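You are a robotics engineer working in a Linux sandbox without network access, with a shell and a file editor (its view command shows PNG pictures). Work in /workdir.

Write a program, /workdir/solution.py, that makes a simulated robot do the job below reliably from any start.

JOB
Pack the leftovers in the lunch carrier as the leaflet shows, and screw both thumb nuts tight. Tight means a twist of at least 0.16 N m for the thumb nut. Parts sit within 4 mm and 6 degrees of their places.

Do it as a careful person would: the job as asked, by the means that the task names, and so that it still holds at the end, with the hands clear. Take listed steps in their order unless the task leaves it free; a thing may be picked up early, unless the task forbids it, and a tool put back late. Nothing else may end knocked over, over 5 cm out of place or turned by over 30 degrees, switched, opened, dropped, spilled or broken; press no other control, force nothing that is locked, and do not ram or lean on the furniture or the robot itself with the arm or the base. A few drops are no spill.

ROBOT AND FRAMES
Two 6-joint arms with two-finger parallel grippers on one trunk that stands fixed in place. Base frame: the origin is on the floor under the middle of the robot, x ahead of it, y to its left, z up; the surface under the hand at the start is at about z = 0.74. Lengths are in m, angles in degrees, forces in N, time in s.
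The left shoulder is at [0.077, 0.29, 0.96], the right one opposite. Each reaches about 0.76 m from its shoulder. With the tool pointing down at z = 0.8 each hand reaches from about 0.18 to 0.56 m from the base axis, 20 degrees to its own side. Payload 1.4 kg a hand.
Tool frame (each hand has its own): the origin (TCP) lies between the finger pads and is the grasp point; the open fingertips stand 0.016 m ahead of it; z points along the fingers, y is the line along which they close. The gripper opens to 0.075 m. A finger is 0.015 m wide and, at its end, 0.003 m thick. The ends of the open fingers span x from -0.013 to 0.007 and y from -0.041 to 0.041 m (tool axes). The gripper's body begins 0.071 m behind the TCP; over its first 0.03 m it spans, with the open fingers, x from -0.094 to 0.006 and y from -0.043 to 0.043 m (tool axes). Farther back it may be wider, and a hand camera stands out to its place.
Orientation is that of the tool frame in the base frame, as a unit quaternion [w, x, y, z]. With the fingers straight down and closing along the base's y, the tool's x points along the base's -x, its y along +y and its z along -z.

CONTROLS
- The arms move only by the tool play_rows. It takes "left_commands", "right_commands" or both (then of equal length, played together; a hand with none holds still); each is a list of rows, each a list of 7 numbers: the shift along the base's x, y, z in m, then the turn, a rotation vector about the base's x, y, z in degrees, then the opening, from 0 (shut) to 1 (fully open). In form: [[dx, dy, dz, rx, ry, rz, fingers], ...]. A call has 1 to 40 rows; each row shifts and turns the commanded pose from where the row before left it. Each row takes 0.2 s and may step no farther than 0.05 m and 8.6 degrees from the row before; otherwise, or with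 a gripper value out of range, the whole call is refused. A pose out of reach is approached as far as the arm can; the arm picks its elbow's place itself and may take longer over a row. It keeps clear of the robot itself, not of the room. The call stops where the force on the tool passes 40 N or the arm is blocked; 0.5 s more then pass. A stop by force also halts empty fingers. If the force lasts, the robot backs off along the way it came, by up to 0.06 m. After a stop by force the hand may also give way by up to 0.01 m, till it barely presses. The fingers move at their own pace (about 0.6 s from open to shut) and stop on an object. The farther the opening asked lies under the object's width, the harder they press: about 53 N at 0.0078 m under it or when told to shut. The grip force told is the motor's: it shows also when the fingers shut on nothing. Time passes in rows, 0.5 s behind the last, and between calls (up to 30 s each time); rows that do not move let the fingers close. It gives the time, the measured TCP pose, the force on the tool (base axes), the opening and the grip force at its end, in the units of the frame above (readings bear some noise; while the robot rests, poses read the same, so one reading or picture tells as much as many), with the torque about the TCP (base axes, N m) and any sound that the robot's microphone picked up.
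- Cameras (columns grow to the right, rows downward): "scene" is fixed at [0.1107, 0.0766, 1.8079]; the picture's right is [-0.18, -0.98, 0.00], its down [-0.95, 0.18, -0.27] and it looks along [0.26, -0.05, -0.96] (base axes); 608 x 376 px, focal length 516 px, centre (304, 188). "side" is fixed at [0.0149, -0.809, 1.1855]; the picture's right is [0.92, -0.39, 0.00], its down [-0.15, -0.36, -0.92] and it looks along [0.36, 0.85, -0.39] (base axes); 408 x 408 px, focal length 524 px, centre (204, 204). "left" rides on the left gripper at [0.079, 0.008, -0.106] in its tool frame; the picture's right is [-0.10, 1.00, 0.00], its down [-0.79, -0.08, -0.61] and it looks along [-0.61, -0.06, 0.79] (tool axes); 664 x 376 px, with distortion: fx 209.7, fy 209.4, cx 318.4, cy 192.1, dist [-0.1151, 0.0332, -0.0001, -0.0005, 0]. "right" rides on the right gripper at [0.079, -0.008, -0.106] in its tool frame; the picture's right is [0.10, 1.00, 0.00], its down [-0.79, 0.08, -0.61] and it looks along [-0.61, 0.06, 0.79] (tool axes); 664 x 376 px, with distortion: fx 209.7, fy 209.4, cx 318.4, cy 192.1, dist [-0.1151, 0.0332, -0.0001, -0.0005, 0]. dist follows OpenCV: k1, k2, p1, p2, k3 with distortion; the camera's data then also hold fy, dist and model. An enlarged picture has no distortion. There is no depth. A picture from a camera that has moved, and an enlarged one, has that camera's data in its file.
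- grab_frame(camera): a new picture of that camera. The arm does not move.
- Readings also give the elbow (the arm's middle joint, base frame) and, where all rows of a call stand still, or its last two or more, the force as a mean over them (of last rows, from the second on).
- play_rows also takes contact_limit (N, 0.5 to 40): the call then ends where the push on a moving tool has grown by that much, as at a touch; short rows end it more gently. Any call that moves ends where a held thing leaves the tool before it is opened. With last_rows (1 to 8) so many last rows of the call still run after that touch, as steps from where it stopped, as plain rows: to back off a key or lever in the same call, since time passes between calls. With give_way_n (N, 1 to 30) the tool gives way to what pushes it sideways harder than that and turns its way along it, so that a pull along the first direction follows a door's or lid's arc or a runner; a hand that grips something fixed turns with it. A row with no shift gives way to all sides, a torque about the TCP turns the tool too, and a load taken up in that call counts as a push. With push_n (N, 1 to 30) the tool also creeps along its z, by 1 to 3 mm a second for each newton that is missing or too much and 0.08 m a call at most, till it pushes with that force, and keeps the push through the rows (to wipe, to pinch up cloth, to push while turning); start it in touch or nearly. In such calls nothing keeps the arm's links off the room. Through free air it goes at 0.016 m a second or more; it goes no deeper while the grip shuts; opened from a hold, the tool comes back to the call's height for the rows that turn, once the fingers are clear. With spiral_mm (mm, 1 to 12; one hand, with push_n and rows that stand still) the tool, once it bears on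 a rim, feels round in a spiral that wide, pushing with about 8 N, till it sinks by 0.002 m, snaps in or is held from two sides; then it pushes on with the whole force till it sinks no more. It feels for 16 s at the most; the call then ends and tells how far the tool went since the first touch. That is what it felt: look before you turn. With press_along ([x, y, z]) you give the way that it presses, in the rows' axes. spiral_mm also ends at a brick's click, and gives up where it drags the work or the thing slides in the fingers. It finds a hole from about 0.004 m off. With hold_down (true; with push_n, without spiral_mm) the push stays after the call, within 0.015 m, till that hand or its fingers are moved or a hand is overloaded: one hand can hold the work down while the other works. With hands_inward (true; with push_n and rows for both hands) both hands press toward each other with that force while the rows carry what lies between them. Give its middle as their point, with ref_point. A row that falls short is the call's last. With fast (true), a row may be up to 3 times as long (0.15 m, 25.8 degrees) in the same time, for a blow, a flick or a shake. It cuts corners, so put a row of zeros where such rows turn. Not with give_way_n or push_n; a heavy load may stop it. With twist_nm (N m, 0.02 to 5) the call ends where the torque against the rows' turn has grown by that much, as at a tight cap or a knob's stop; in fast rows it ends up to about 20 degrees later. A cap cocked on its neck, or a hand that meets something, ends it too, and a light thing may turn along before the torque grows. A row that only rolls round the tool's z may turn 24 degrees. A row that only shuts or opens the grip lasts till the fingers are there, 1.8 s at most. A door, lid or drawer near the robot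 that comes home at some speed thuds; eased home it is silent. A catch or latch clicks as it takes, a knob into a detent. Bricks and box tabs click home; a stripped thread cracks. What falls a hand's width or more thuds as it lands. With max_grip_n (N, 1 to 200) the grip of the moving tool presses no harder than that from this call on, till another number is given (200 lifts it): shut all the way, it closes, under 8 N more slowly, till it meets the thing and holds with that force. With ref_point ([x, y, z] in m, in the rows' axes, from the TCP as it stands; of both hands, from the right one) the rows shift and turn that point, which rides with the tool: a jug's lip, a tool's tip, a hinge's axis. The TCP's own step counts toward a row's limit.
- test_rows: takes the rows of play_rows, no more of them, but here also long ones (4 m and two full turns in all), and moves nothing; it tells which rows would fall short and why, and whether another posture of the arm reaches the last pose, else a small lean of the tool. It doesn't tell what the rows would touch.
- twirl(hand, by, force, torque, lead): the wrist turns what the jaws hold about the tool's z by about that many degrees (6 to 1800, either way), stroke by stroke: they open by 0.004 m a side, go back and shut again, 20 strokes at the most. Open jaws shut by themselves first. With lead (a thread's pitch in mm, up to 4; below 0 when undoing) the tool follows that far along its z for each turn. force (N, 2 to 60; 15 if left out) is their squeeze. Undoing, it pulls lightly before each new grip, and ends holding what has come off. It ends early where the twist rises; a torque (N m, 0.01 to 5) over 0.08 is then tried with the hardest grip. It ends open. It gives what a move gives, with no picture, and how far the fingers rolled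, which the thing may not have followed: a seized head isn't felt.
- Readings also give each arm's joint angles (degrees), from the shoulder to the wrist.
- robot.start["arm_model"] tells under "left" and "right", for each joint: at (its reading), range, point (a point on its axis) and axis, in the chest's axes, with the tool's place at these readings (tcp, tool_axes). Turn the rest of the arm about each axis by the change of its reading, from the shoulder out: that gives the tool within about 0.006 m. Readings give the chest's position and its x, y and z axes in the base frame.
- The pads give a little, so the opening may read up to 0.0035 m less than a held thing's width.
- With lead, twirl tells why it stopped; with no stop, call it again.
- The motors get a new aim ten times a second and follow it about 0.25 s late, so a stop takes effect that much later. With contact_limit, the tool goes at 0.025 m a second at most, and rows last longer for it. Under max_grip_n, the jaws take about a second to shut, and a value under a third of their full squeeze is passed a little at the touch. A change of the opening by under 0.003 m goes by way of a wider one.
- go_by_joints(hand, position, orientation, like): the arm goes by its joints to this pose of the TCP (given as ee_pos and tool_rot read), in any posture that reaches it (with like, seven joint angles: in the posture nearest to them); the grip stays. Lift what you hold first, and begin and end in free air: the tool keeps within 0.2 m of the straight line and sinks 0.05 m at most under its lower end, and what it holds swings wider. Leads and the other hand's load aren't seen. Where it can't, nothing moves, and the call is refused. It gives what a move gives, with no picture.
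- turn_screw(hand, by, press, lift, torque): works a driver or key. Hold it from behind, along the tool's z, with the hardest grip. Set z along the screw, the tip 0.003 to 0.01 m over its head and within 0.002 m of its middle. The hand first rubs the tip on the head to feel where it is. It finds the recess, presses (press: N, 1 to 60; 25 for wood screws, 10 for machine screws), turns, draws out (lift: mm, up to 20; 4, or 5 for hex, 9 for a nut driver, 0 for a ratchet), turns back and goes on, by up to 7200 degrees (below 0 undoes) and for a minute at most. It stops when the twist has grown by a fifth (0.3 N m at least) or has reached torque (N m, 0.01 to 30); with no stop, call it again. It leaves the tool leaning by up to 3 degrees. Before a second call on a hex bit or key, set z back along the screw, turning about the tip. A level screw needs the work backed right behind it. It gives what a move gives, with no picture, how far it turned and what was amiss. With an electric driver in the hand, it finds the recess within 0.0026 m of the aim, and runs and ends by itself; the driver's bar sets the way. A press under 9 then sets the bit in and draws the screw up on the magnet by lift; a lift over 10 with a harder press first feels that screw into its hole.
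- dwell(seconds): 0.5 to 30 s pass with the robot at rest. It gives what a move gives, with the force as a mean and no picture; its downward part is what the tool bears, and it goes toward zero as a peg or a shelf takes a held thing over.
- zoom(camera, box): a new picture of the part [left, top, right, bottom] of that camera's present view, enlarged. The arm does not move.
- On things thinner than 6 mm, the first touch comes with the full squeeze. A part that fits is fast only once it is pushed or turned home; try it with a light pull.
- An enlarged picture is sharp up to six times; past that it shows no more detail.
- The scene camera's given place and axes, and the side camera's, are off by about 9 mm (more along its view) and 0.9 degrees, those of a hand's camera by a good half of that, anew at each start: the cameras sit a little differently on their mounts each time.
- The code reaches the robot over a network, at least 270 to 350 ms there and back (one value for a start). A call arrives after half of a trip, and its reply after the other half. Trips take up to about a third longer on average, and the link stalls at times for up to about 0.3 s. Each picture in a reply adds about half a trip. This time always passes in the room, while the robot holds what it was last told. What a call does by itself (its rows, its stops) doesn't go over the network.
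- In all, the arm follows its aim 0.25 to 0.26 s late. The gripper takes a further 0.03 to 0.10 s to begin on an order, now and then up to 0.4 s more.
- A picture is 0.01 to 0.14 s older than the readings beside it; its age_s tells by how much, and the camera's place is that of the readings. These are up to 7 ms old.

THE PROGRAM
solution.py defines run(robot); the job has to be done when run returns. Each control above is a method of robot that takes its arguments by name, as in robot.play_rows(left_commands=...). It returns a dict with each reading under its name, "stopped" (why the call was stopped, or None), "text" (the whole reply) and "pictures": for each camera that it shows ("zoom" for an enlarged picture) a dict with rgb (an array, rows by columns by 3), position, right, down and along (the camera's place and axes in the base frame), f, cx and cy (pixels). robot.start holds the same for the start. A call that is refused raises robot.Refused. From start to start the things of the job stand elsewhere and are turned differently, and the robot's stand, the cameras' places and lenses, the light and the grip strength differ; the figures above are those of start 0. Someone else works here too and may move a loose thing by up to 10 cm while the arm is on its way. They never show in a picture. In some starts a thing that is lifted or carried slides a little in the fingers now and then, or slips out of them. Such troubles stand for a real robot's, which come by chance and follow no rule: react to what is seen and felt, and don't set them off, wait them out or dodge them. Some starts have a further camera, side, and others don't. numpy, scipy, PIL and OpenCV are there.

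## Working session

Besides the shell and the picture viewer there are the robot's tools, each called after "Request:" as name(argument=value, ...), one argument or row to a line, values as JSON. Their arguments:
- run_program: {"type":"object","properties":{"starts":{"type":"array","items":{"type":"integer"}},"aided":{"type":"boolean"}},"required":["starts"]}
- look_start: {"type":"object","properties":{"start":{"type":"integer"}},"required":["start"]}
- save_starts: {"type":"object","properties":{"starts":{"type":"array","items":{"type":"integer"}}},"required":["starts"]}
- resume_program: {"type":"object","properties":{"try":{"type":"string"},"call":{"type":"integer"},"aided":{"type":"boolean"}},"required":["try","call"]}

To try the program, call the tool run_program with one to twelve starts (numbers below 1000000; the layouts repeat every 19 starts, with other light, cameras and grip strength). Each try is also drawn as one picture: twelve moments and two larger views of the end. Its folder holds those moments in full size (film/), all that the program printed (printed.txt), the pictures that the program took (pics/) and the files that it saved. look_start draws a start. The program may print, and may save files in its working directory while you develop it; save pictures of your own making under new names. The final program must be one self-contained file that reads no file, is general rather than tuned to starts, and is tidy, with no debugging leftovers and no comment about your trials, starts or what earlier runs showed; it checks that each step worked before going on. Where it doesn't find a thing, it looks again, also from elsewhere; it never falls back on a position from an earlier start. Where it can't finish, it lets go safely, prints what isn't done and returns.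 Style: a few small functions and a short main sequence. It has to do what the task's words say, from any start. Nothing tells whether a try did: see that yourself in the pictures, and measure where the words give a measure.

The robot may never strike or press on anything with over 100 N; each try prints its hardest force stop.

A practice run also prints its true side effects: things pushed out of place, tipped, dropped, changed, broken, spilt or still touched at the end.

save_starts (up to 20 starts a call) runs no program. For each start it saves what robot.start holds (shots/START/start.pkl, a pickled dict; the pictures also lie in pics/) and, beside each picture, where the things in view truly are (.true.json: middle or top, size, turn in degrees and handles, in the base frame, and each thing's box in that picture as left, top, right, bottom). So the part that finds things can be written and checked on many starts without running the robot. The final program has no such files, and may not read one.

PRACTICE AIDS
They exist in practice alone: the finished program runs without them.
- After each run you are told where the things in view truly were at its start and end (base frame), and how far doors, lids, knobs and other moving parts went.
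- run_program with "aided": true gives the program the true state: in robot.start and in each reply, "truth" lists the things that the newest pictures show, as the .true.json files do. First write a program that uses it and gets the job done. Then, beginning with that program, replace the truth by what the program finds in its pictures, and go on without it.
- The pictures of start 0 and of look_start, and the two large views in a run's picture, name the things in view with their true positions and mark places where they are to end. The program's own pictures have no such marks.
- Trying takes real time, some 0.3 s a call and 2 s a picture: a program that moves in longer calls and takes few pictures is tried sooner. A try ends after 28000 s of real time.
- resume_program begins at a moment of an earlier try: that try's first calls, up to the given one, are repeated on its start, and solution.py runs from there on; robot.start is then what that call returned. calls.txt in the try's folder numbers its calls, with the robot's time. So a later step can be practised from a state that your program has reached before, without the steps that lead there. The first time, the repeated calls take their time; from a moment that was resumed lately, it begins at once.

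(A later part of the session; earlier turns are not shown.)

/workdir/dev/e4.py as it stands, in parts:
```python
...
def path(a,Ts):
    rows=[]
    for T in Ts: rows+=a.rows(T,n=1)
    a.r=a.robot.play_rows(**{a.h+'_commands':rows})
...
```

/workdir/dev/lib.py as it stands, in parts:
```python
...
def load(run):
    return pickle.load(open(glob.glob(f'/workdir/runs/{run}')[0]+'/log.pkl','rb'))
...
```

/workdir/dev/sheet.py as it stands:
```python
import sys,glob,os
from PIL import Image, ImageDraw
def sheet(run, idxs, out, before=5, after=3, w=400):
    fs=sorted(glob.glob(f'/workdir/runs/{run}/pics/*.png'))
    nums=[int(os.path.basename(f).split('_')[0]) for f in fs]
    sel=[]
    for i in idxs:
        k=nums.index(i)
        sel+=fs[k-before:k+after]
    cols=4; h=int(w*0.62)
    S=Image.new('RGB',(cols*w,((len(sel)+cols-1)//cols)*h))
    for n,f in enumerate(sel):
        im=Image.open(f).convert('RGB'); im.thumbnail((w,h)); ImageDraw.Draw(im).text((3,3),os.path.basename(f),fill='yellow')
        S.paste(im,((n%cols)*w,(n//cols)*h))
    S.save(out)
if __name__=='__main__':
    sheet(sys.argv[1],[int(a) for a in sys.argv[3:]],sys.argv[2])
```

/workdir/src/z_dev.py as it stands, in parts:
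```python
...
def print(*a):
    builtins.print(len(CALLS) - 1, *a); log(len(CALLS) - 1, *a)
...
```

View /workdir/dev/s214.png

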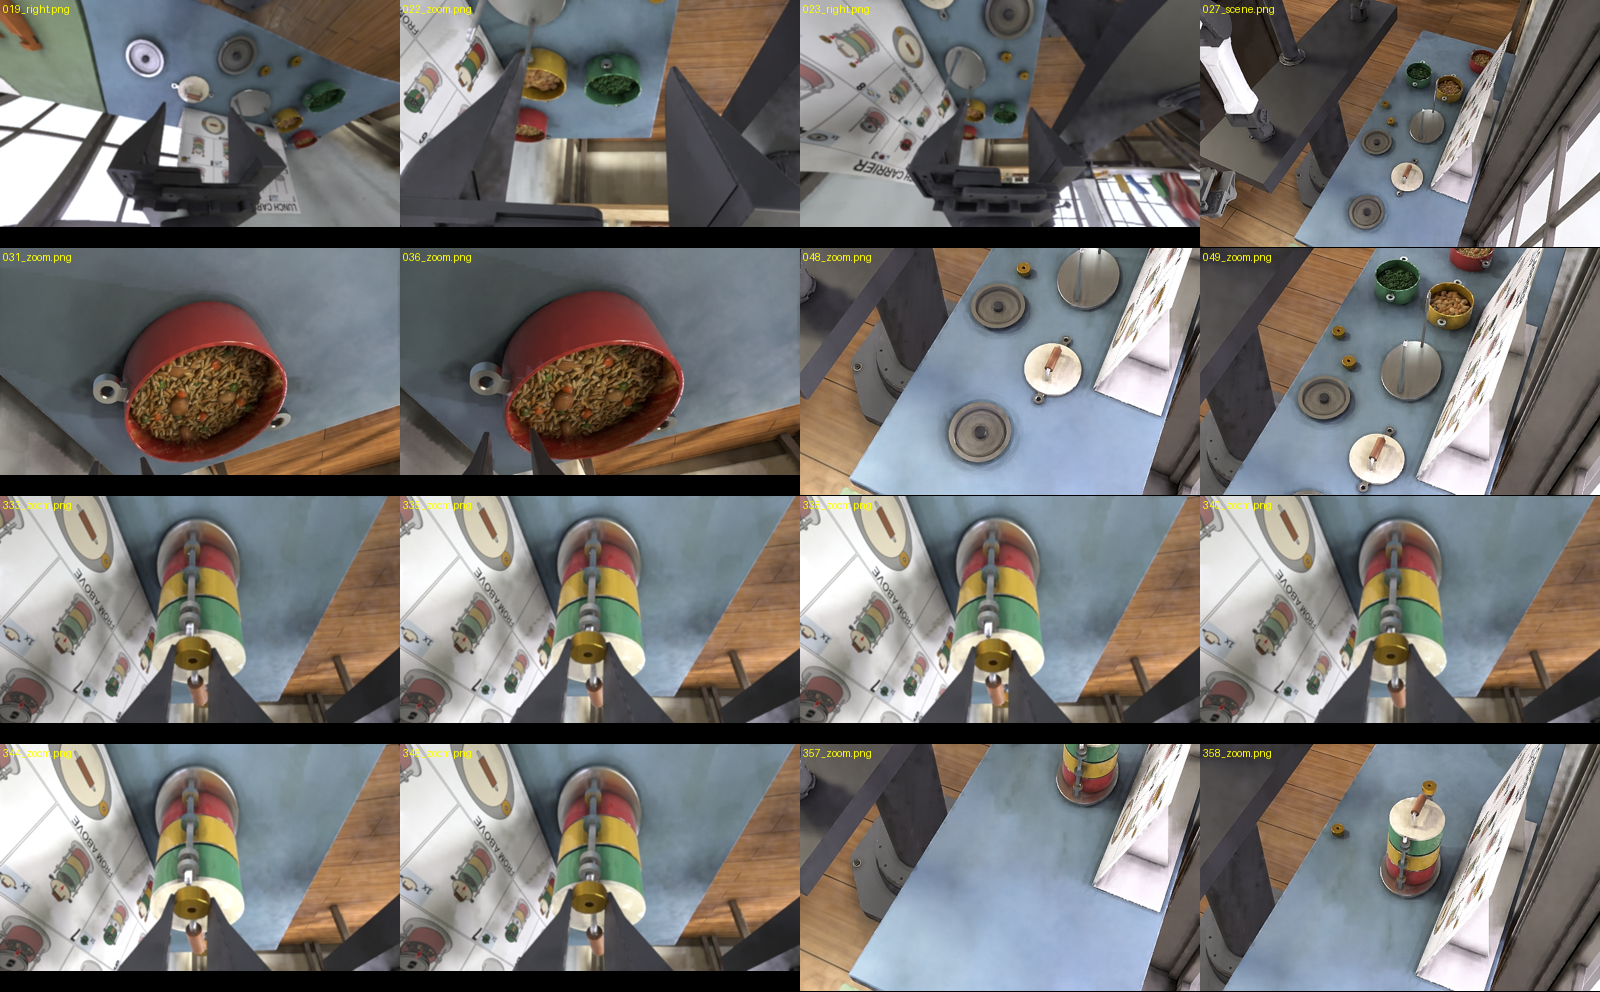

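View /workdir/dev/s219.png

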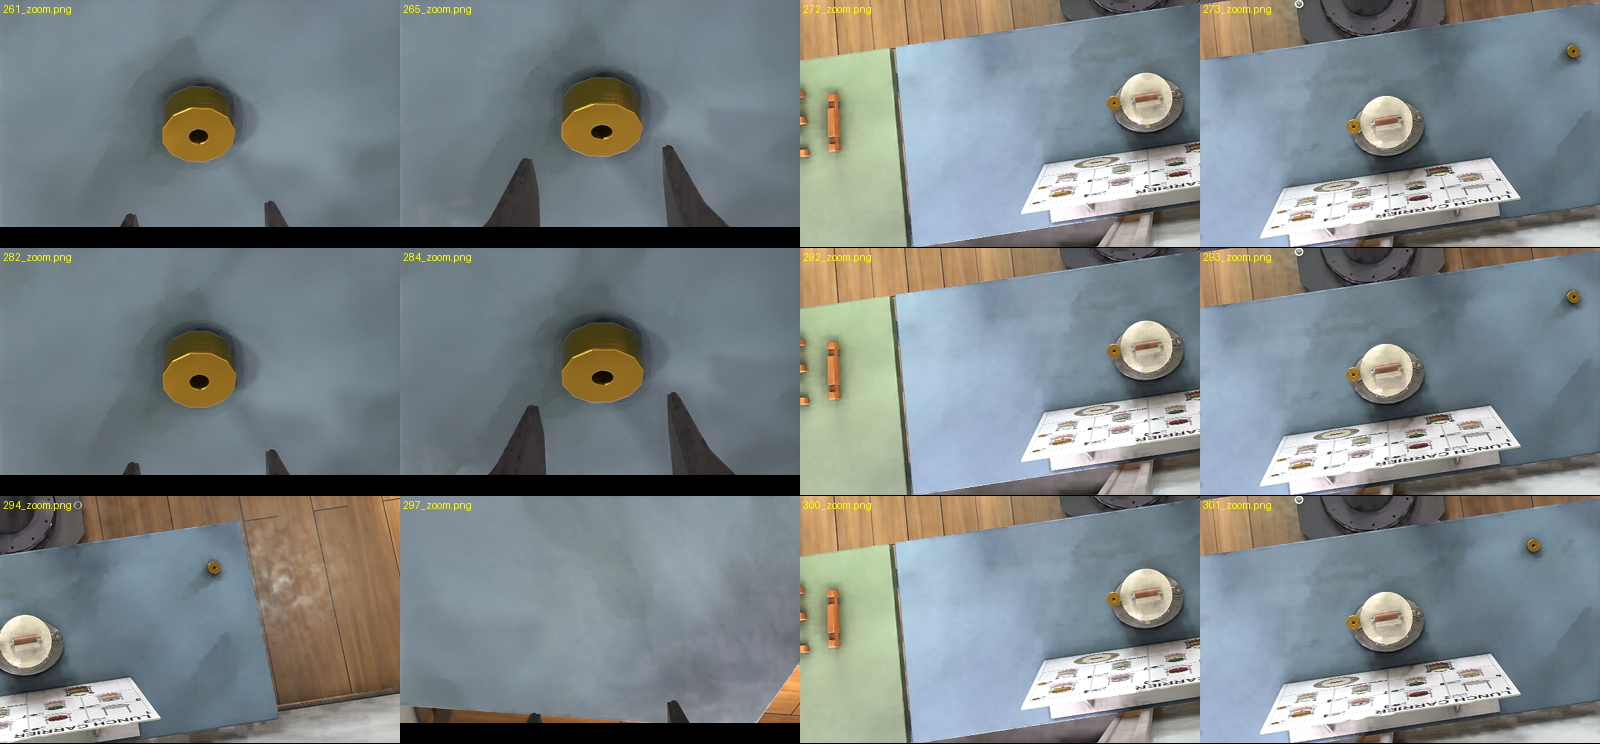

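View /workdir/dev/s218.png

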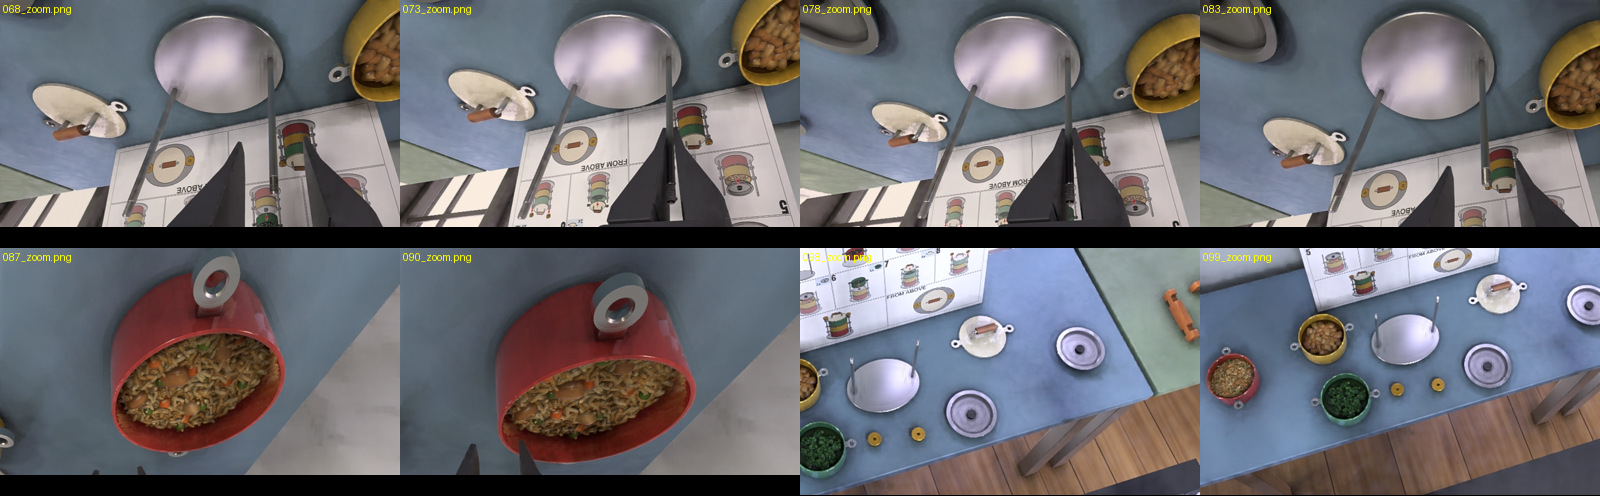

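Request:
run_program(
  starts=[224,225,226,227,228,229,230,231,232,233,234,235],
)

```text
start 224: the program ran to its end; ended at 1507 s after 442 calls; force stops 0; side effects: none; picture: runs/036_start224/film.png
truly, at the start (base frame, m): carrier frame middle [0.464, -0.01, 0.821], turned -90.0 degrees; fried rice tier middle [0.366, 0.362, 0.762], turned -59.0 degrees; chicken tier middle [0.482, 0.165, 0.762], turned -88.0 degrees; broccoli tier middle [0.33, 0.162, 0.762], turned 47.0 degrees; inner lid middle [0.332, -0.057, 0.747], turned -158.0 degrees; inner lid middle [0.393, -0.363, 0.747], turned -34.0 degrees; carrier cover middle [0.475, -0.187, 0.762], turned -91.0 degrees; thumb nut middle [0.53, 0.316, 0.748], turned 24.0 degrees; thumb nut middle [0.383, -0.188, 0.748], turned -35.0 degrees; carrier leaflet middle [0.608, -0.01, 0.888], turned -90.0 degrees
truly, at the end (base frame, m): carrier frame middle [0.462, -0.006, 0.821], turned -100.0 degrees; fried rice tier middle [0.463, -0.006, 0.771], turned -100.0 degrees; chicken tier middle [0.462, -0.007, 0.817], turned -100.0 degrees; broccoli tier middle [0.462, -0.006, 0.862], turned -100.0 degrees; inner lid middle [0.462, -0.006, 0.788], turned -138.0 degrees; inner lid middle [0.463, -0.007, 0.833], turned 16.0 degrees; carrier cover middle [0.461, -0.006, 0.906], turned -100.0 degrees; thumb nut middle [0.472, 0.053, 0.896], turned 64.0 degrees; thumb nut middle [0.452, -0.065, 0.897], turned 45.0 degrees; short log middle [0.404, -0.63, 0.754], turned -3.0 degrees; window log middle [0.334, -0.76, 0.754], turned -92.0 degrees; door log middle [0.394, -0.76, 0.754], turned -87.0 degrees; window log middle [0.459, -0.76, 0.754], turned -88.0 degrees
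Trouble: the right arm was stopped: out of reach
Done.

start 225: the program ran to its end; ended at 1529 s after 461 calls; force stops 0; side effects: none; picture: runs/036_start225/film.png
truly, at the start (base frame, m): carrier frame middle [0.462, -0.024, 0.821], turned -93.0 degrees; fried rice tier middle [0.329, 0.363, 0.762], turned 152.0 degrees; chicken tier middle [0.481, 0.2, 0.762], turned -92.0 degrees; broccoli tier middle [0.348, 0.144, 0.762], turned -90.0 degrees; inner lid middle [0.304, -0.13, 0.747], turned 53.0 degrees; inner lid middle [0.318, -0.339, 0.747], turned 35.0 degrees; carrier cover middle [0.471, -0.192, 0.762], turned -90.0 degrees; thumb nut middle [0.311, -0.018, 0.748], turned 115.0 degrees; thumb nut middle [0.367, -0.235, 0.748], turned -76.0 degrees; carrier leaflet middle [0.617, 0.007, 0.888], turned -90.0 degrees
truly, at the end (base frame, m): carrier frame middle [0.461, -0.02, 0.821], turned -100.0 degrees; fried rice tier middle [0.462, -0.02, 0.771], turned 80.0 degrees; chicken tier middle [0.461, -0.02, 0.817], turned -100.0 degrees; broccoli tier middle [0.461, -0.02, 0.862], turned -100.0 degrees; inner lid middle [0.461, -0.02, 0.788], turned -63.0 degrees; inner lid middle [0.46, -0.021, 0.833], turned -36.0 degrees; carrier cover middle [0.461, -0.02, 0.906], turned -100.0 degrees; thumb nut middle [0.451, -0.079, 0.897], turned 59.0 degrees; thumb nut middle [0.472, 0.039, 0.896], turned -10.0 degrees; short log middle [0.404, -0.63, 0.754], turned -3.0 degrees; window log middle [0.334, -0.76, 0.754], turned -92.0 degrees; door log middle [0.394, -0.76, 0.754], turned -87.0 degrees; window log middle [0.459, -0.76, 0.754], turned -88.0 degrees
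Trouble: the cover slipped
Done.

start 226: the program ran to its end; ended at 1282 s after 435 calls; force stops 0; side effects: none; picture: runs/036_start226/film.png
truly, at the start (base frame, m): carrier frame middle [0.514, 0.04, 0.821], turned -90.0 degrees; fried rice tier middle [0.506, 0.386, 0.762], turned -170.0 degrees; chicken tier middle [0.532, 0.234, 0.762], turned -93.0 degrees; broccoli tier middle [0.39, 0.201, 0.762], turned -92.0 degrees; inner lid middle [0.4, -0.134, 0.747], turned -15.0 degrees; inner lid middle [0.548, -0.284, 0.747], turned -77.0 degrees; carrier cover middle [0.527, -0.141, 0.762], turned -91.0 degrees; thumb nut middle [0.374, 0.023, 0.748], turned 166.0 degrees; thumb nut middle [0.361, -0.226, 0.748], turned -37.0 degrees; carrier leaflet middle [0.658, 0.04, 0.888], turned -90.0 degrees
truly, at the end (base frame, m): carrier frame middle [0.472, 0.009, 0.821], turned -92.0 degrees; fried rice tier middle [0.472, 0.009, 0.772], turned 88.0 degrees; chicken tier middle [0.472, 0.01, 0.817], turned -92.0 degrees; broccoli tier middle [0.473, 0.009, 0.863], turned -92.0 degrees; inner lid middle [0.473, 0.01, 0.788], turned 12.0 degrees; inner lid middle [0.473, 0.01, 0.834], turned -22.0 degrees; carrier cover middle [0.472, 0.009, 0.906], turned -92.0 degrees; thumb nut middle [0.47, -0.051, 0.903], turned -107.0 degrees; thumb nut middle [0.434, 0.084, 0.752], turned 6.0 degrees; window log middle [0.384, -0.71, 0.754], turned -92.0 degrees; short log middle [0.454, -0.58, 0.754], turned -3.0 degrees; door log middle [0.444, -0.71, 0.754], turned -87.0 degrees
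Trouble: the lid slipped
Trouble: the right arm was stopped: stopped in row 6 (right hand): the held thing left the tool; the commanded pose is now the measured one
Trouble: the left arm was stopped: stopped in row 1 (left hand): the held thing left the tool; the commanded pose is now the measured one
Trouble: the nut slipped
Trouble: the left arm was stopped: stopped in row 6 (left hand): the held thing left the tool; the commanded pose is now the measured one
Trouble: the left arm was stopped: stopped in row 1 (left hand): the held thing left the tool; the commanded pose is now the measured one
Trouble: no hand has room to stand the nut up
Trouble: no hand has room to stand the nut up
Trouble: no hand has room to stand the nut up
Not done: putting on a nut, running nut 1 down, tightening nut 2, tightening nut 1, tightening nut 2

start 227: the program ran to its end; ended at 1539 s after 479 calls; force stops 0; side effects: none; picture: runs/036_start227/film.png
truly, at the start (base frame, m): carrier frame middle [0.464, -0.01, 0.821], turned -90.0 degrees; fried rice tier middle [0.488, 0.34, 0.762], turned -72.0 degrees; chicken tier middle [0.479, 0.16, 0.762], turned -94.0 degrees; broccoli tier middle [0.344, 0.176, 0.762], turned -100.0 degrees; inner lid middle [0.343, -0.161, 0.747], turned 168.0 degrees; inner lid middle [0.377, -0.334, 0.747], turned -158.0 degrees; carrier cover middle [0.475, -0.186, 0.762], turned -89.0 degrees; thumb nut middle [0.342, 0.362, 0.748], turned 157.0 degrees; thumb nut middle [0.325, 0.034, 0.748], turned 1.0 degrees; carrier leaflet middle [0.608, -0.01, 0.888], turned -90.0 degrees
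truly, at the end (base frame, m): carrier frame middle [0.462, -0.006, 0.821], turned -97.0 degrees; fried rice tier middle [0.462, -0.006, 0.771], turned -97.0 degrees; chicken tier middle [0.462, -0.005, 0.817], turned -97.0 degrees; broccoli tier middle [0.461, -0.005, 0.862], turned -97.0 degrees; inner lid middle [0.462, -0.006, 0.788], turned -169.0 degrees; inner lid middle [0.463, -0.005, 0.833], turned -122.0 degrees; carrier cover middle [0.462, -0.006, 0.906], turned -97.0 degrees; thumb nut middle [0.469, 0.054, 0.896], turned 88.0 degrees; thumb nut middle [0.454, -0.065, 0.897], turned -37.0 degrees; short log middle [0.404, -0.63, 0.754], turned -3.0 degrees; window log middle [0.334, -0.76, 0.754], turned -92.0 degrees; door log middle [0.394, -0.76, 0.754], turned -87.0 degrees; window log middle [0.459, -0.76, 0.754], turned -88.0 degrees
Trouble: the lid is not where it was
Trouble: the green tier slipped
Done.

start 228: the program ran to its end; ended at 1582 s after 480 calls; force stops 0; side effects: none; picture: runs/036_start228/film.png
truly, at the start (base frame, m): carrier frame middle [0.464, -0.01, 0.821], turned -90.0 degrees; fried rice tier middle [0.415, 0.344, 0.762], turned -118.0 degrees; chicken tier middle [0.481, 0.159, 0.762], turned -85.0 degrees; broccoli tier middle [0.354, 0.155, 0.762], turned -96.0 degrees; inner lid middle [0.329, -0.133, 0.747], turned -153.0 degrees; inner lid middle [0.435, -0.341, 0.747], turned -47.0 degrees; carrier cover middle [0.468, -0.17, 0.762], turned -93.0 degrees; thumb nut middle [0.315, 0.007, 0.748], turned -41.0 degrees; thumb nut middle [0.372, 0.045, 0.748], turned -174.0 degrees; carrier leaflet middle [0.613, -0.014, 0.888], turned -89.0 degrees
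truly, at the end (base frame, m): carrier frame middle [0.462, -0.007, 0.821], turned -98.0 degrees; fried rice tier middle [0.462, -0.008, 0.771], turned 82.0 degrees; chicken tier middle [0.462, -0.007, 0.817], turned -98.0 degrees; broccoli tier middle [0.462, -0.007, 0.862], turned -98.0 degrees; inner lid middle [0.463, -0.008, 0.788], turned 94.0 degrees; inner lid middle [0.462, -0.008, 0.833], turned -39.0 degrees; carrier cover middle [0.461, -0.007, 0.906], turned -98.0 degrees; thumb nut middle [0.471, 0.052, 0.896], turned 41.0 degrees; thumb nut middle [0.454, -0.067, 0.897], turned -169.0 degrees; short log middle [0.404, -0.63, 0.754], turned -3.0 degrees; window log middle [0.334, -0.76, 0.754], turned -92.0 degrees; door log middle [0.394, -0.76, 0.754], turned -87.0 degrees; window log middle [0.459, -0.76, 0.754], turned -88.0 degrees
Trouble: the left arm was stopped: stopped in row 7 (left hand): the held thing left the tool; the commanded pose is now the measured one
Done.

start 229: the program ran to its end; ended at 1595 s after 482 calls; force stops 0; side effects: none; picture: runs/036_start229/film.png
truly, at the start (base frame, m): carrier frame middle [0.473, -0.009, 0.821], turned -91.0 degrees; fried rice tier middle [0.395, 0.365, 0.762], turned 178.0 degrees; chicken tier middle [0.482, 0.165, 0.762], turned -88.0 degrees; broccoli tier middle [0.35, 0.222, 0.762], turned -80.0 degrees; inner lid middle [0.329, -0.159, 0.747], turned -89.0 degrees; inner lid middle [0.446, -0.327, 0.747], turned -178.0 degrees; carrier cover middle [0.48, -0.184, 0.762], turned -86.0 degrees; thumb nut middle [0.376, 0.073, 0.748], turned 74.0 degrees; thumb nut middle [0.351, 0.001, 0.748], turned -106.0 degrees; carrier leaflet middle [0.613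, -0.024, 0.888], turned -91.0 degrees
truly, at the end (base frame, m): carrier frame middle [0.471, -0.009, 0.821], turned -97.0 degrees; fried rice tier middle [0.472, -0.009, 0.771], turned 83.0 degrees; chicken tier middle [0.471, -0.009, 0.817], turned -97.0 degrees; broccoli tier middle [0.471, -0.009, 0.862], turned -98.0 degrees; inner lid middle [0.471, -0.009, 0.788], turned -66.0 degrees; inner lid middle [0.471, -0.008, 0.833], turned -140.0 degrees; carrier cover middle [0.471, -0.009, 0.906], turned -97.0 degrees; thumb nut middle [0.479, 0.051, 0.896], turned 70.0 degrees; thumb nut middle [0.464, -0.068, 0.897], turned -132.0 degrees; short log middle [0.404, -0.63, 0.754], turned -3.0 degrees; window log middle [0.334, -0.76, 0.754], turned -92.0 degrees; door log middle [0.394, -0.76, 0.754], turned -87.0 degrees; window log middle [0.459, -0.76, 0.754], turned -88.0 degrees
Trouble: the lid is not where it was
Done.

start 230: the program ran to its end; ended at 1576 s after 481 calls; force stops 0; side effects: none; picture: runs/036_start230/film.png
truly, at the start (base frame, m): carrier frame middle [0.47, 0.037, 0.821], turned -89.0 degrees; fried rice tier middle [0.472, 0.434, 0.762], turned -82.0 degrees; chicken tier middle [0.532, 0.215, 0.762], turned -88.0 degrees; broccoli tier middle [0.389, 0.2, 0.762], turned -95.0 degrees; inner lid middle [0.392, -0.122, 0.747], turned 82.0 degrees; inner lid middle [0.387, -0.33, 0.747], turned -57.0 degrees; carrier cover middle [0.515, -0.128, 0.762], turned -94.0 degrees; thumb nut middle [0.562, 0.353, 0.748], turned 74.0 degrees; thumb nut middle [0.377, 0.361, 0.748], turned 114.0 degrees; carrier leaflet middle [0.664, 0.06, 0.888], turned -89.0 degrees
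truly, at the end (base frame, m): carrier frame middle [0.465, 0.039, 0.821], turned -99.0 degrees; fried rice tier middle [0.466, 0.04, 0.771], turned 81.0 degrees; chicken tier middle [0.466, 0.039, 0.817], turned -99.0 degrees; broccoli tier middle [0.466, 0.04, 0.862], turned -99.0 degrees; inner lid middle [0.467, 0.04, 0.788], turned 104.0 degrees; inner lid middle [0.466, 0.038, 0.833], turned -6.0 degrees; carrier cover middle [0.465, 0.039, 0.906], turned -100.0 degrees; thumb nut middle [0.475, 0.099, 0.897], turned -40.0 degrees; thumb nut middle [0.455, -0.02, 0.896], turned -173.0 degrees; window log middle [0.384, -0.71, 0.754], turned -92.0 degrees; short log middle [0.454, -0.58, 0.754], turned -3.0 degrees; door log middle [0.444, -0.71, 0.754], turned -87.0 degrees
Done.

start 231: the program ran to its end; ended at 1664 s after 517 calls; force stops 0; side effects: none; picture: runs/036_start231/film.png
truly, at the start (base frame, m): carrier frame middle [0.514, 0.09, 0.821], turned -90.0 degrees; fried rice tier middle [0.518, 0.449, 0.762], turned -19.0 degrees; chicken tier middle [0.527, 0.288, 0.762], turned -89.0 degrees; broccoli tier middle [0.395, 0.252, 0.762], turned -96.0 degrees; inner lid middle [0.386, -0.035, 0.747], turned -93.0 degrees; inner lid middle [0.497, -0.272, 0.747], turned 105.0 degrees; carrier cover middle [0.532, -0.088, 0.762], turned -86.0 degrees; thumb nut middle [0.393, 0.406, 0.748], turned -94.0 degrees; thumb nut middle [0.405, -0.162, 0.748], turned -19.0 degrees; carrier leaflet middle [0.658, 0.09, 0.888], turned -90.0 degrees
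truly, at the end (base frame, m): carrier frame middle [0.426, 0.008, 0.821], turned -102.0 degrees; fried rice tier middle [0.426, 0.009, 0.771], turned -102.0 degrees; chicken tier middle [0.427, 0.008, 0.817], turned -102.0 degrees; broccoli tier middle [0.427, 0.008, 0.862], turned -102.0 degrees; inner lid middle [0.427, 0.008, 0.788], turned -60.0 degrees; inner lid middle [0.427, 0.007, 0.833], turned 107.0 degrees; carrier cover middle [0.426, 0.008, 0.906], turned -102.0 degrees; thumb nut middle [0.413, -0.051, 0.896], turned -57.0 degrees; thumb nut middle [0.439, 0.067, 0.897], turned -63.0 degrees; window log middle [0.384, -0.66, 0.754], turned -92.0 degrees; short log middle [0.454, -0.53, 0.754], turned -3.0 degrees; door log middle [0.444, -0.66, 0.754], turned -87.0 degrees; window log middle [0.509, -0.66, 0.754], turned -88.0 degrees
Done.

start 232: the program ran to its end; ended at 1821 s after 568 calls; force stops 0; side effects: none; picture: runs/036_start232/film.png
truly, at the start (base frame, m): carrier frame middle [0.464, -0.01, 0.821], turned -90.0 degrees; fried rice tier middle [0.412, 0.354, 0.762], turned 163.0 degrees; chicken tier middle [0.48, 0.165, 0.762], turned -86.0 degrees; broccoli tier middle [0.355, 0.191, 0.762], turned -98.0 degrees; inner lid middle [0.34, -0.152, 0.747], turned -98.0 degrees; inner lid middle [0.407, -0.342, 0.747], turned -76.0 degrees; carrier cover middle [0.475, -0.182, 0.762], turned -86.0 degrees; thumb nut middle [0.379, -0.027, 0.748], turned 7.0 degrees; thumb nut middle [0.313, 0.032, 0.748], turned -45.0 degrees; carrier leaflet middle [0.616, -0.021, 0.888], turned -90.0 degrees
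truly, at the end (base frame, m): carrier frame middle [0.474, -0.001, 0.821], turned -116.0 degrees; fried rice tier middle [0.475, -0.001, 0.771], turned 64.0 degrees; chicken tier middle [0.475, -0.001, 0.817], turned -116.0 degrees; broccoli tier middle [0.475, -0.001, 0.862], turned -116.0 degrees; inner lid middle [0.475, 0.0, 0.788], turned 175.0 degrees; inner lid middle [0.475, 0.0, 0.833], turned -58.0 degrees; carrier cover middle [0.475, -0.002, 0.906], turned -116.0 degrees; thumb nut middle [0.501, 0.053, 0.897], turned -117.0 degrees; thumb nut middle [0.448, -0.055, 0.896], turned -29.0 degrees; short log middle [0.404, -0.63, 0.754], turned -3.0 degrees; window log middle [0.334, -0.76, 0.754], turned -92.0 degrees; door log middle [0.394, -0.76, 0.754], turned -87.0 degrees; window log middle [0.459, -0.76, 0.754], turned -88.0 degrees
Trouble: the red tier does not sit right
Trouble: the lid is not where it was
Trouble: the lid is not where it was
Done.

start 233: the program ran to its end; ended at 1701 s after 522 calls; force stops 0; side effects: none; picture: runs/036_start233/film.png
truly, at the start (base frame, m): carrier frame middle [0.464, -0.01, 0.821], turned -90.0 degrees; fried rice tier middle [0.558, 0.354, 0.762], turned -44.0 degrees; chicken tier middle [0.482, 0.165, 0.762], turned -88.0 degrees; broccoli tier middle [0.357, 0.187, 0.762], turned -83.0 degrees; inner lid middle [0.339, -0.138, 0.747], turned -94.0 degrees; inner lid middle [0.415, -0.36, 0.747], turned 118.0 degrees; carrier cover middle [0.475, -0.211, 0.762], turned -90.0 degrees; thumb nut middle [0.347, -0.045, 0.748], turned 107.0 degrees; thumb nut middle [0.297, 0.017, 0.748], turned 169.0 degrees; carrier leaflet middle [0.608, -0.01, 0.888], turned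 -90.0 degrees
truly, at the end (base frame, m): carrier frame middle [0.464, -0.008, 0.821], turned -98.0 degrees; fried rice tier middle [0.463, -0.007, 0.771], turned -98.0 degrees; chicken tier middle [0.463, -0.008, 0.817], turned -98.0 degrees; broccoli tier middle [0.463, -0.008, 0.862], turned -98.0 degrees; inner lid middle [0.463, -0.008, 0.788], turned -72.0 degrees; inner lid middle [0.464, -0.008, 0.833], turned 167.0 degrees; carrier cover middle [0.463, -0.008, 0.906], turned -98.0 degrees; thumb nut middle [0.456, -0.067, 0.897], turned 70.0 degrees; thumb nut middle [0.472, 0.052, 0.896], turned -106.0 degrees; short log middle [0.404, -0.63, 0.754], turned -3.0 degrees; window log middle [0.334, -0.76, 0.754], turned -92.0 degrees; door log middle [0.394, -0.76, 0.754], turned -87.0 degrees; window log middle [0.459, -0.76, 0.754], turned -88.0 degrees
Trouble: the yellow tier slipped
Trouble: the right arm was stopped: stopped in row 1 (right hand): the held thing left the tool; the commanded pose is now the measured one
Done.

start 234: the program ran to its end; ended at 764 s after 243 calls; force stops 0; side effects: none; picture: runs/036_start234/film.png
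truly, at the start (base frame, m): carrier frame middle [0.514, -0.01, 0.821], turned -90.0 degrees; fried rice tier middle [0.566, 0.338, 0.762], turned 12.0 degrees; chicken tier middle [0.529, 0.182, 0.762], turned -96.0 degrees; broccoli tier middle [0.396, 0.161, 0.762], turned -98.0 degrees; inner lid middle [0.391, -0.198, 0.747], turned -103.0 degrees; inner lid middle [0.406, -0.378, 0.747], turned 88.0 degrees; carrier cover middle [0.528, -0.193, 0.762], turned -86.0 degrees; thumb nut middle [0.359, 0.023, 0.748], turned -106.0 degrees; thumb nut middle [0.406, 0.01, 0.748], turned 103.0 degrees; carrier leaflet middle [0.658, -0.01, 0.888], turned -90.0 degrees
truly, at the end (base frame, m): carrier frame middle [0.506, 0.018, 0.821], turned -91.0 degrees; fried rice tier middle [0.506, 0.019, 0.772], turned -91.0 degrees; chicken tier middle [0.529, 0.182, 0.762], turned -96.0 degrees; broccoli tier middle [0.396, 0.161, 0.762], turned -98.0 degrees; inner lid middle [0.506, 0.019, 0.788], turned -47.0 degrees; inner lid middle [0.406, -0.378, 0.747], turned 88.0 degrees; carrier cover middle [0.497, -0.199, 0.762], turned -88.0 degrees; thumb nut middle [0.359, 0.023, 0.748], turned -106.0 degrees; thumb nut middle [0.406, 0.01, 0.748], turned 103.0 degrees; short log middle [0.454, -0.63, 0.754], turned -3.0 degrees; window log middle [0.384, -0.76, 0.754], turned -92.0 degrees; door log middle [0.444, -0.76, 0.754], turned -87.0 degrees
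Trouble: the left arm was stopped: stopped in row 6 (left hand): the held thing left the tool; the commanded pose is now the measured one
Trouble: no hand can take the lid to the frame
Trouble: no hand can take the lid to the frame
Trouble: no hand can take the lid to the frame
Trouble: no hand can take the lid to the frame
Trouble: no hand can take the lid to the frame
Trouble: no hand can take the lid to the frame
Not done: packing the lid, packing the yellow tier, packing the lid, packing the green tier, packing the cover, putting on a nut, putting on a nut, running nut 1 down, tightening nut 2, tightening nut 1, tightening nut 2

start 235: the program ran to its end; ended at 1004 s after 342 calls; force stops 0; side effects: none; picture: runs/036_start235/film.png
truly, at the start (base frame, m): carrier frame middle [0.493, 0.05, 0.821], turned -90.0 degrees; fried rice tier middle [0.471, 0.408, 0.762], turned 163.0 degrees; chicken tier middle [0.53, 0.244, 0.762], turned -91.0 degrees; broccoli tier middle [0.379, 0.226, 0.762], turned -168.0 degrees; inner lid middle [0.381, -0.164, 0.747], turned 140.0 degrees; inner lid middle [0.395, -0.336, 0.747], turned -128.0 degrees; carrier cover middle [0.521, -0.139, 0.762], turned -85.0 degrees; thumb nut middle [0.359, 0.054, 0.748], turned -28.0 degrees; thumb nut middle [0.38, -0.032, 0.748], turned 34.0 degrees; carrier leaflet middle [0.658, 0.04, 0.888], turned -90.0 degrees
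truly, at the end (base frame, m): carrier frame middle [0.481, 0.015, 0.821], turned -97.0 degrees; fried rice tier middle [0.481, 0.015, 0.772], turned 84.0 degrees; chicken tier middle [0.482, 0.015, 0.817], turned -97.0 degrees; broccoli tier middle [0.482, 0.016, 0.863], turned 83.0 degrees; inner lid middle [0.481, 0.016, 0.788], turned -166.0 degrees; inner lid middle [0.481, 0.015, 0.834], turned -90.0 degrees; carrier cover middle [0.519, -0.139, 0.762], turned -85.0 degrees; thumb nut middle [0.359, 0.054, 0.748], turned -28.0 degrees; thumb nut middle [0.371, -0.039, 0.748], turned -39.0 degrees; window log middle [0.384, -0.71, 0.754], turned -92.0 degrees; short log middle [0.454, -0.58, 0.754], turned -3.0 degrees; door log middle [0.444, -0.71, 0.754], turned -87.0 degrees
Trouble: the cover slipped
Trouble: the nut slipped
Trouble: no hand can take the cover to the frame
Trouble: no hand can take the cover to the frame
Trouble: no hand can take the cover to the frame
Trouble: no hand can take the cover to the frame
Trouble: no hand can take the cover to the frame
Not done: packing the cover, putting on a nut, putting on a nut, running nut 1 down, tightening nut 2, tightening nut 1, tightening nut 2
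```

```bash
cd /workdir/runs; python - <<'E'
import json,glob,os
for s in (224,226,228,232,233,234,235):
    d=f'036_start{s}/pics'
    out=[]
    for f in sorted(glob.glob(d+'/*.json')):
        j=json.load(open(f))
        pos=j.get('position')
        if pos and pos[2]>1.5: out.append(os.path.basename(f)[:-5])
    print(s,out)
E
cat /workdir/src/z_dev.py; cat /workdir/src/z_wrap.py; cat /workdir/src/z_resume.py
```

```text
224 ['000_scene', '004_zoom', '006_zoom', '007_zoom', '028_scene', '463_zoom', '464_zoom', '465_zoom']
226 ['000_scene', '005_zoom', '006_zoom', '007_zoom', '028_scene', '187_zoom', '188_zoom', '189_zoom', '208_zoom', '209_zoom', '210_zoom', '353_zoom', '354_zoom', '355_zoom', '378_zoom', '379_zoom', '380_zoom', '400_zoom', '401_zoom', '402_zoom', '465_zoom', '466_zoom', '467_zoom', '474_zoom', '475_zoom', '476_zoom', '482_zoom', '483_zoom', '484_zoom']
228 ['000_scene', '004_zoom', '005_zoom', '006_zoom', '027_scene', '046_zoom', '047_zoom', '048_zoom']
232 ['000_scene', '004_zoom', '005_zoom', '007_zoom', '028_scene', '126_zoom', '127_zoom', '128_zoom', '184_zoom', '185_zoom', '186_zoom', '193_zoom', '194_zoom', '195_zoom']
233 ['000_scene', '005_zoom', '006_zoom', '007_zoom', '028_scene', '153_zoom', '154_zoom', '155_zoom', '211_zoom', '212_zoom', '213_zoom']
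234 ['000_scene', '004_zoom', '005_zoom', '006_zoom', '027_scene', '123_zoom', '125_zoom', '126_zoom', '150_zoom', '151_zoom', '152_zoom', '176_zoom', '177_zoom', '178_zoom', '202_zoom', '203_zoom', '204_zoom', '226_zoom', '227_zoom', '229_zoom', '266_zoom', '267_zoom', '268_zoom']
235 ['000_scene', '004_zoom', '005_zoom', '006_zoom', '026_scene', '257_zoom', '258_zoom', '259_zoom', '272_zoom', '273_zoom', '274_zoom', '297_zoom', '298_zoom', '299_zoom', '321_zoom', '322_zoom', '323_zoom', '344_zoom', '345_zoom', '346_zoom', '368_zoom', '370_zoom', '371_zoom']


import pickle, time, builtins
tilt_of = lambda T: np.arccos(min(T[2, 2], 1))
def log(*a):
    with open('notes.txt', 'a') as f: builtins.print(*a, file=f)
def print(*a):
    builtins.print(len(CALLS) - 1, *a); log(len(CALLS) - 1, *a)
CALLS = []; OBS = []; CTX = {}; POINTS = {}
class Recorder:
    def __init__(s, robot):
        s._r = robot; s.start = s.last = robot.start; s.Refused = robot.Refused; s.truth = robot.start.get('truth'); s.t = 0
        CALLS.append(('start', {}, robot.start))
    def __getattr__(s, name):
        def call(**kw):
            r = getattr(s._r, name)(**kw)
            CALLS.append((name, kw, r)); s.truth = r.get('truth'); s.t = r.get('time_s', s.t); s.last = r if 'time_s' in r else s.last
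            odd = [(k, v) for k, v in r.items() if 'reach' in k or 'heard' in k or 'short' in k]
            if odd or (r.get('stopped') and 'torque grew' not in r['stopped']): log('  !', len(CALLS) - 1, name, r.get('stopped'), odd)
            return r
        return call
def dev_dump():
    pickle.dump(dict(calls=CALLS, obs=OBS, points=POINTS), open('log.pkl', 'wb'))
NAME={'frame':'carrier frame','red tier':'fried rice tier','yellow tier':'chicken tier','green tier':'broccoli tier','lid':'inner lid','cover':'carrier cover','nut':'thumb nut'}
def nodes_of(w):
    nodes = {}
    for a in w.arms:
        nodes.update({a.hand + '.base': a.links.parent, a.hand + '.tool': a.tool, a.hand + '.cam': a.camera})
    nodes['scene'] = w.scene
    nodes.update({i: b for i, b in enumerate(w.bodies)})
    return nodes
def state_of(w):
    nodes = nodes_of(w); name = {id(n): k for k, n in nodes.items()}
    return name, dict(x=w.x.copy(), P=w.P.astype(np.float64).copy(), q=[a.links.q.copy() for a in w.arms], width=[a.width for a in w.arms],
                local={k: (n.local.copy(), name.get(id(n.parent))) for k, n in nodes.items()},
                arms=[dict(command=a.command.copy(), bias=a.bias.copy(), opening=a.opening, idle_twists=list(a.idle_twists), finger_views=a.finger_views) for a in w.arms],
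                loads=[name.get(id(a.load)) for a in w.arms], packed=[name[id(b)] for b in w.packed], homes={name[id(b)]: T for b, T in w.homes.items()}, seats={name[id(b)]: T for b, T in w.seats.items()}, leaflet=w.leaflet, table=w.table, fallen=[name[id(b)] for b in w.fallen])
def put_state(w, st):
    nodes = nodes_of(w)
    for i, a in enumerate(w.arms):
        a.links.q = st['q'][i]; a.width = st['width'][i]
        if 'arms' in st: a.__dict__.update(st['arms'][i]); a.load = nodes.get(st['loads'][i])
    for k, (loc, par) in st['local'].items():
        nodes[k].local = loc
        if isinstance(k, int): nodes[k].parent = nodes.get(par)
    w.x = st['x'].copy(); w.P = st['P'].copy()
    if 'arms' in st: w.packed = [nodes[k] for k in st['packed']]; w.leaflet = st['leaflet']; w.table = st['table']
    for key in ('homes', 'seats'): setattr(w, key, {nodes[k]: T for k, T in st.get(key, {}).items()})
    w.fallen = [nodes[k] for k in st.get('fallen', [])]
    return nodes
def checkpoint(w, name):
    POINTS[len(CALLS) - 1] = state_of(w)[1]; log('##', len(CALLS) - 1, name)
_fit = World.fit
def fit_logged(w, picture, outlines, *a, **k):
    if not hasattr(w, 'arms') or not CALLS: return _fit(w, picture, outlines, *a, **k)
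    name, st = state_of(w); ok = sum(map(len, outlines.values())) >= 15
    before = w.linearise(picture, outlines)[0] if ok else np.zeros((0, 2))
    m = _fit(w, picture, outlines, *a, **k)
    after = w.linearise(picture, outlines)[0] if ok else before
    call = max(i for i, c in enumerate(CALLS) if c[0] in ('zoom', 'grab_frame') and list(c[2]['pictures'].values())[0]['rgb'] is picture.rgb)
    if outlines: OBS.append(dict(call=call, state=st, bodies=[name[id(b)] for b in outlines], kinds=[b.kind and b.kind.name for b in outlines], cam=name[id(picture.camera)], match=m, before=before, after=after, x=w.x.copy(), clear=np.packbits(picture.clear), k=k))
    CTX.setdefault('m', []).append(m)
    return m
World.fit = fit_logged
def true_of(r, body):
    tr = [t for t in r.truth or [] if t['name'] == NAME[body.kind.name]]
    return min(tr, key=lambda t: norm(body.pose()[:3, 3] - t['centre'])) if tr else None
def note(tag, arm, body, goal=None, error=None):
    r = arm.robot; s = '%3d %4.0fs %-9s' % (len(CALLS) - 1, r.t, tag)
    if goal is not None: error = inv(goal) @ arm.tool.pose()
    if error is not None: s += ' err %5.1f %5.1f %5.1f r %4.1f %4.1f %4.1f' % (*error[:3, 3] * 1000, *turn_of(error) / DEG)
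    if CTX.get('m'): s += ' m ' + ' '.join('%d' % (100 * m) for m in CTX.pop('m')[-3:])
    t = true_of(r, body); f = true_of(r, arm.world.frame); T = body.pose()
    if t:
        s += ' | z %.3f t %s' % (t['foot_top_z'][0], t['tilt'])
        s += ' xy %s' % (np.round((np.array(t['centre']) - f['centre'])[:2] * 1000).astype(int) if f and body.kind is not FRAME else t['centre'][:2]) + ' y %d' % t['yaw']
    log(s, 'est %.4f t %.1f' % (T[2, 3], tilt_of(T) / DEG), 'w %.1f' % (arm.width * 1000))
def tell(tag, arm, nut):
    r = arm.robot; T = arm.tool.pose(); w = arm.world; s = ''
    t, f, c = true_of(r, nut), true_of(r, w.frame), true_of(r, w.bodies[3])
    if t and f and c: s = '| %.3f %d fr %s %d cov %d' % (t['foot_top_z'][0], t['yaw'], f['centre'][:2], f['yaw'], c['tilt'])
    log(len(CALLS) - 1, tag, '%4.1f %4.1f %4.1f' % tuple((apply(T, [-0.001, 0, 0.009]) - apply(nut.pose(), [0, 0, 0.013])) * 1000), 'hd %.1f w %.1f Tz %.2f' % (np.arctan2(-T[0, 1], T[1, 1]) / DEG, arm.width * 1000, arm.twist), s, 'STOP' * bool(r.last['stopped']))

def _wrap(cls, name, before=None, after=None):
    f = getattr(cls, name)
    def g(s, *a, **k):
        if before: before(s, *a, **k)
        r = f(s, *a, **k)
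        if after: after(s, r, *a, **k)
        return r
    setattr(cls, name, g)
_lean = lambda grip: round(np.degrees(np.arccos(-grip[2, 2])))
_wrap(Job, 'approach', after=lambda s, r, arm, body, grip, d: note('at grip', arm, body, body.pose() @ grip))
_wrap(Job, 'pick', lambda s, arm, body, grip: log('pack', body, arm.hand, np.round(grip[:3, 3], 3), _lean(grip)), lambda s, r, arm, body, grip: note('lifted', arm, body, error=grip @ body.offset()))
_wrap(Job, 'put_on_table', lambda s, arm, body, goal: log('shift', body, arm.hand, np.round(goal[:2, 3], 3)))
_wrap(Job, 'set_down', after=lambda s, r, arm, body, goal, parent=None: note('released', arm, body, error=inv(goal) @ body.pose()))
_wrap(Job, 'align', after=lambda s, r, arm, body, seat, within: note('align', arm, body, error=inv(s.frame.pose() @ seat) @ body.pose()))
_wrap(Job, 'lower', after=lambda s, r, arm, body, seat, lead=0: note('lower', arm, body, error=inv(s.frame.pose() @ seat) @ body.pose()))
_wrap(Job, 'attempt', lambda s, step, *a: checkpoint(s, step.__name__ + ' ' + ' '.join(getattr(x, 'name', str(x) if np.isscalar(x) else '') for x in a)))
_wrap(Job, 'screw', lambda s, n, *a: (CTX.update(nut=[b for b in s.packed if b.kind is NUT][n]), log('screw', n)))
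_wrap(Job, 'see', after=lambda s, r, arm, body, doubts, *a, **k: doubts is ON_ROD and note('play %.1f' % (1000 * s.play_of(body)), arm, body))
_wrap(Arm, 'swing', after=lambda s, r, goals, opening, rest=0, **k: k and tell('fwd ' if 'twist_nm' in k else 'c 0.0 %.2f' % (s.twist - np.median(s.idle_twists or [0.15])), s, CTX['nut']))
_run = run
def run(robot):
    try: _run(Recorder(robot))
    finally: dev_dump()

def resumed(robot, run, call):
    """dev: rebuilds the job as it was at a checkpoint of an earlier try"""
    L = pickle.load(open(f'/workdir/runs/{run}/log.pkl', 'rb'))
    now = robot.start; robot.start = L['calls'][0][2]; w = Job(robot); robot.start = now
    CALLS[0] = L['calls'][0]
    put_state(w, L['points'][call])
    return w
def short(r, hand):
    keys = [k for k in r if k not in ('text', 'truth', 'pictures', 'time_s', 'stopped') and not k.startswith(('left', 'right', 'chest'))]
    return ' '.join('%s=%s' % (k, r[k]) for k in keys)
```

```bash
cd /workdir/dev; python - <<'E'
import glob,os
from PIL import Image, ImageDraw
def pics(run, lo, hi, out, cols=5, w=320, skip=()):
    fs=[f for f in sorted(glob.glob(f'/workdir/runs/{run}/pics/*.png')) if lo<=int(os.path.basename(f).split('_')[0])<=hi and int(os.path.basename(f).split('_')[0]) not in skip]
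    h=int(w*0.6)
    S=Image.new('RGB',(cols*w,((len(fs)+cols-1)//cols)*h))
    for n,f in enumerate(fs):
        im=Image.open(f).convert('RGB'); im.thumbnail((w,h)); ImageDraw.Draw(im).text((3,3),os.path.basename(f),fill='yellow')
        S.paste(im,((n%cols)*w,(n//cols)*h))
    S.save(out)
pics('036_start234',85,204,'s234.png')
pics('036_start235',240,323,'s235.png')
E
cat >> sheet.py <<'E'
def pics(run, lo, hi, out, cols=5, w=320, skip=()):
    fs=[f for f in sorted(glob.glob(f'/workdir/runs/{run}/pics/*.png')) if lo<=int(os.path.basename(f).split('_')[0])<=hi and int(os.path.basename(f).split('_')[0]) not in skip]
    h=int(w*0.6)
    S=Image.new('RGB',(cols*w,((len(fs)+cols-1)//cols)*h))
    for n,f in enumerate(fs):
        im=Image.open(f).convert('RGB'); im.thumbnail((w,h)); ImageDraw.Draw(im).text((3,3),os.path.basename(f),fill='yellow')
        S.paste(im,((n%cols)*w,(n//cols)*h))
    S.save(out)
E
```

```text
(no output)
```

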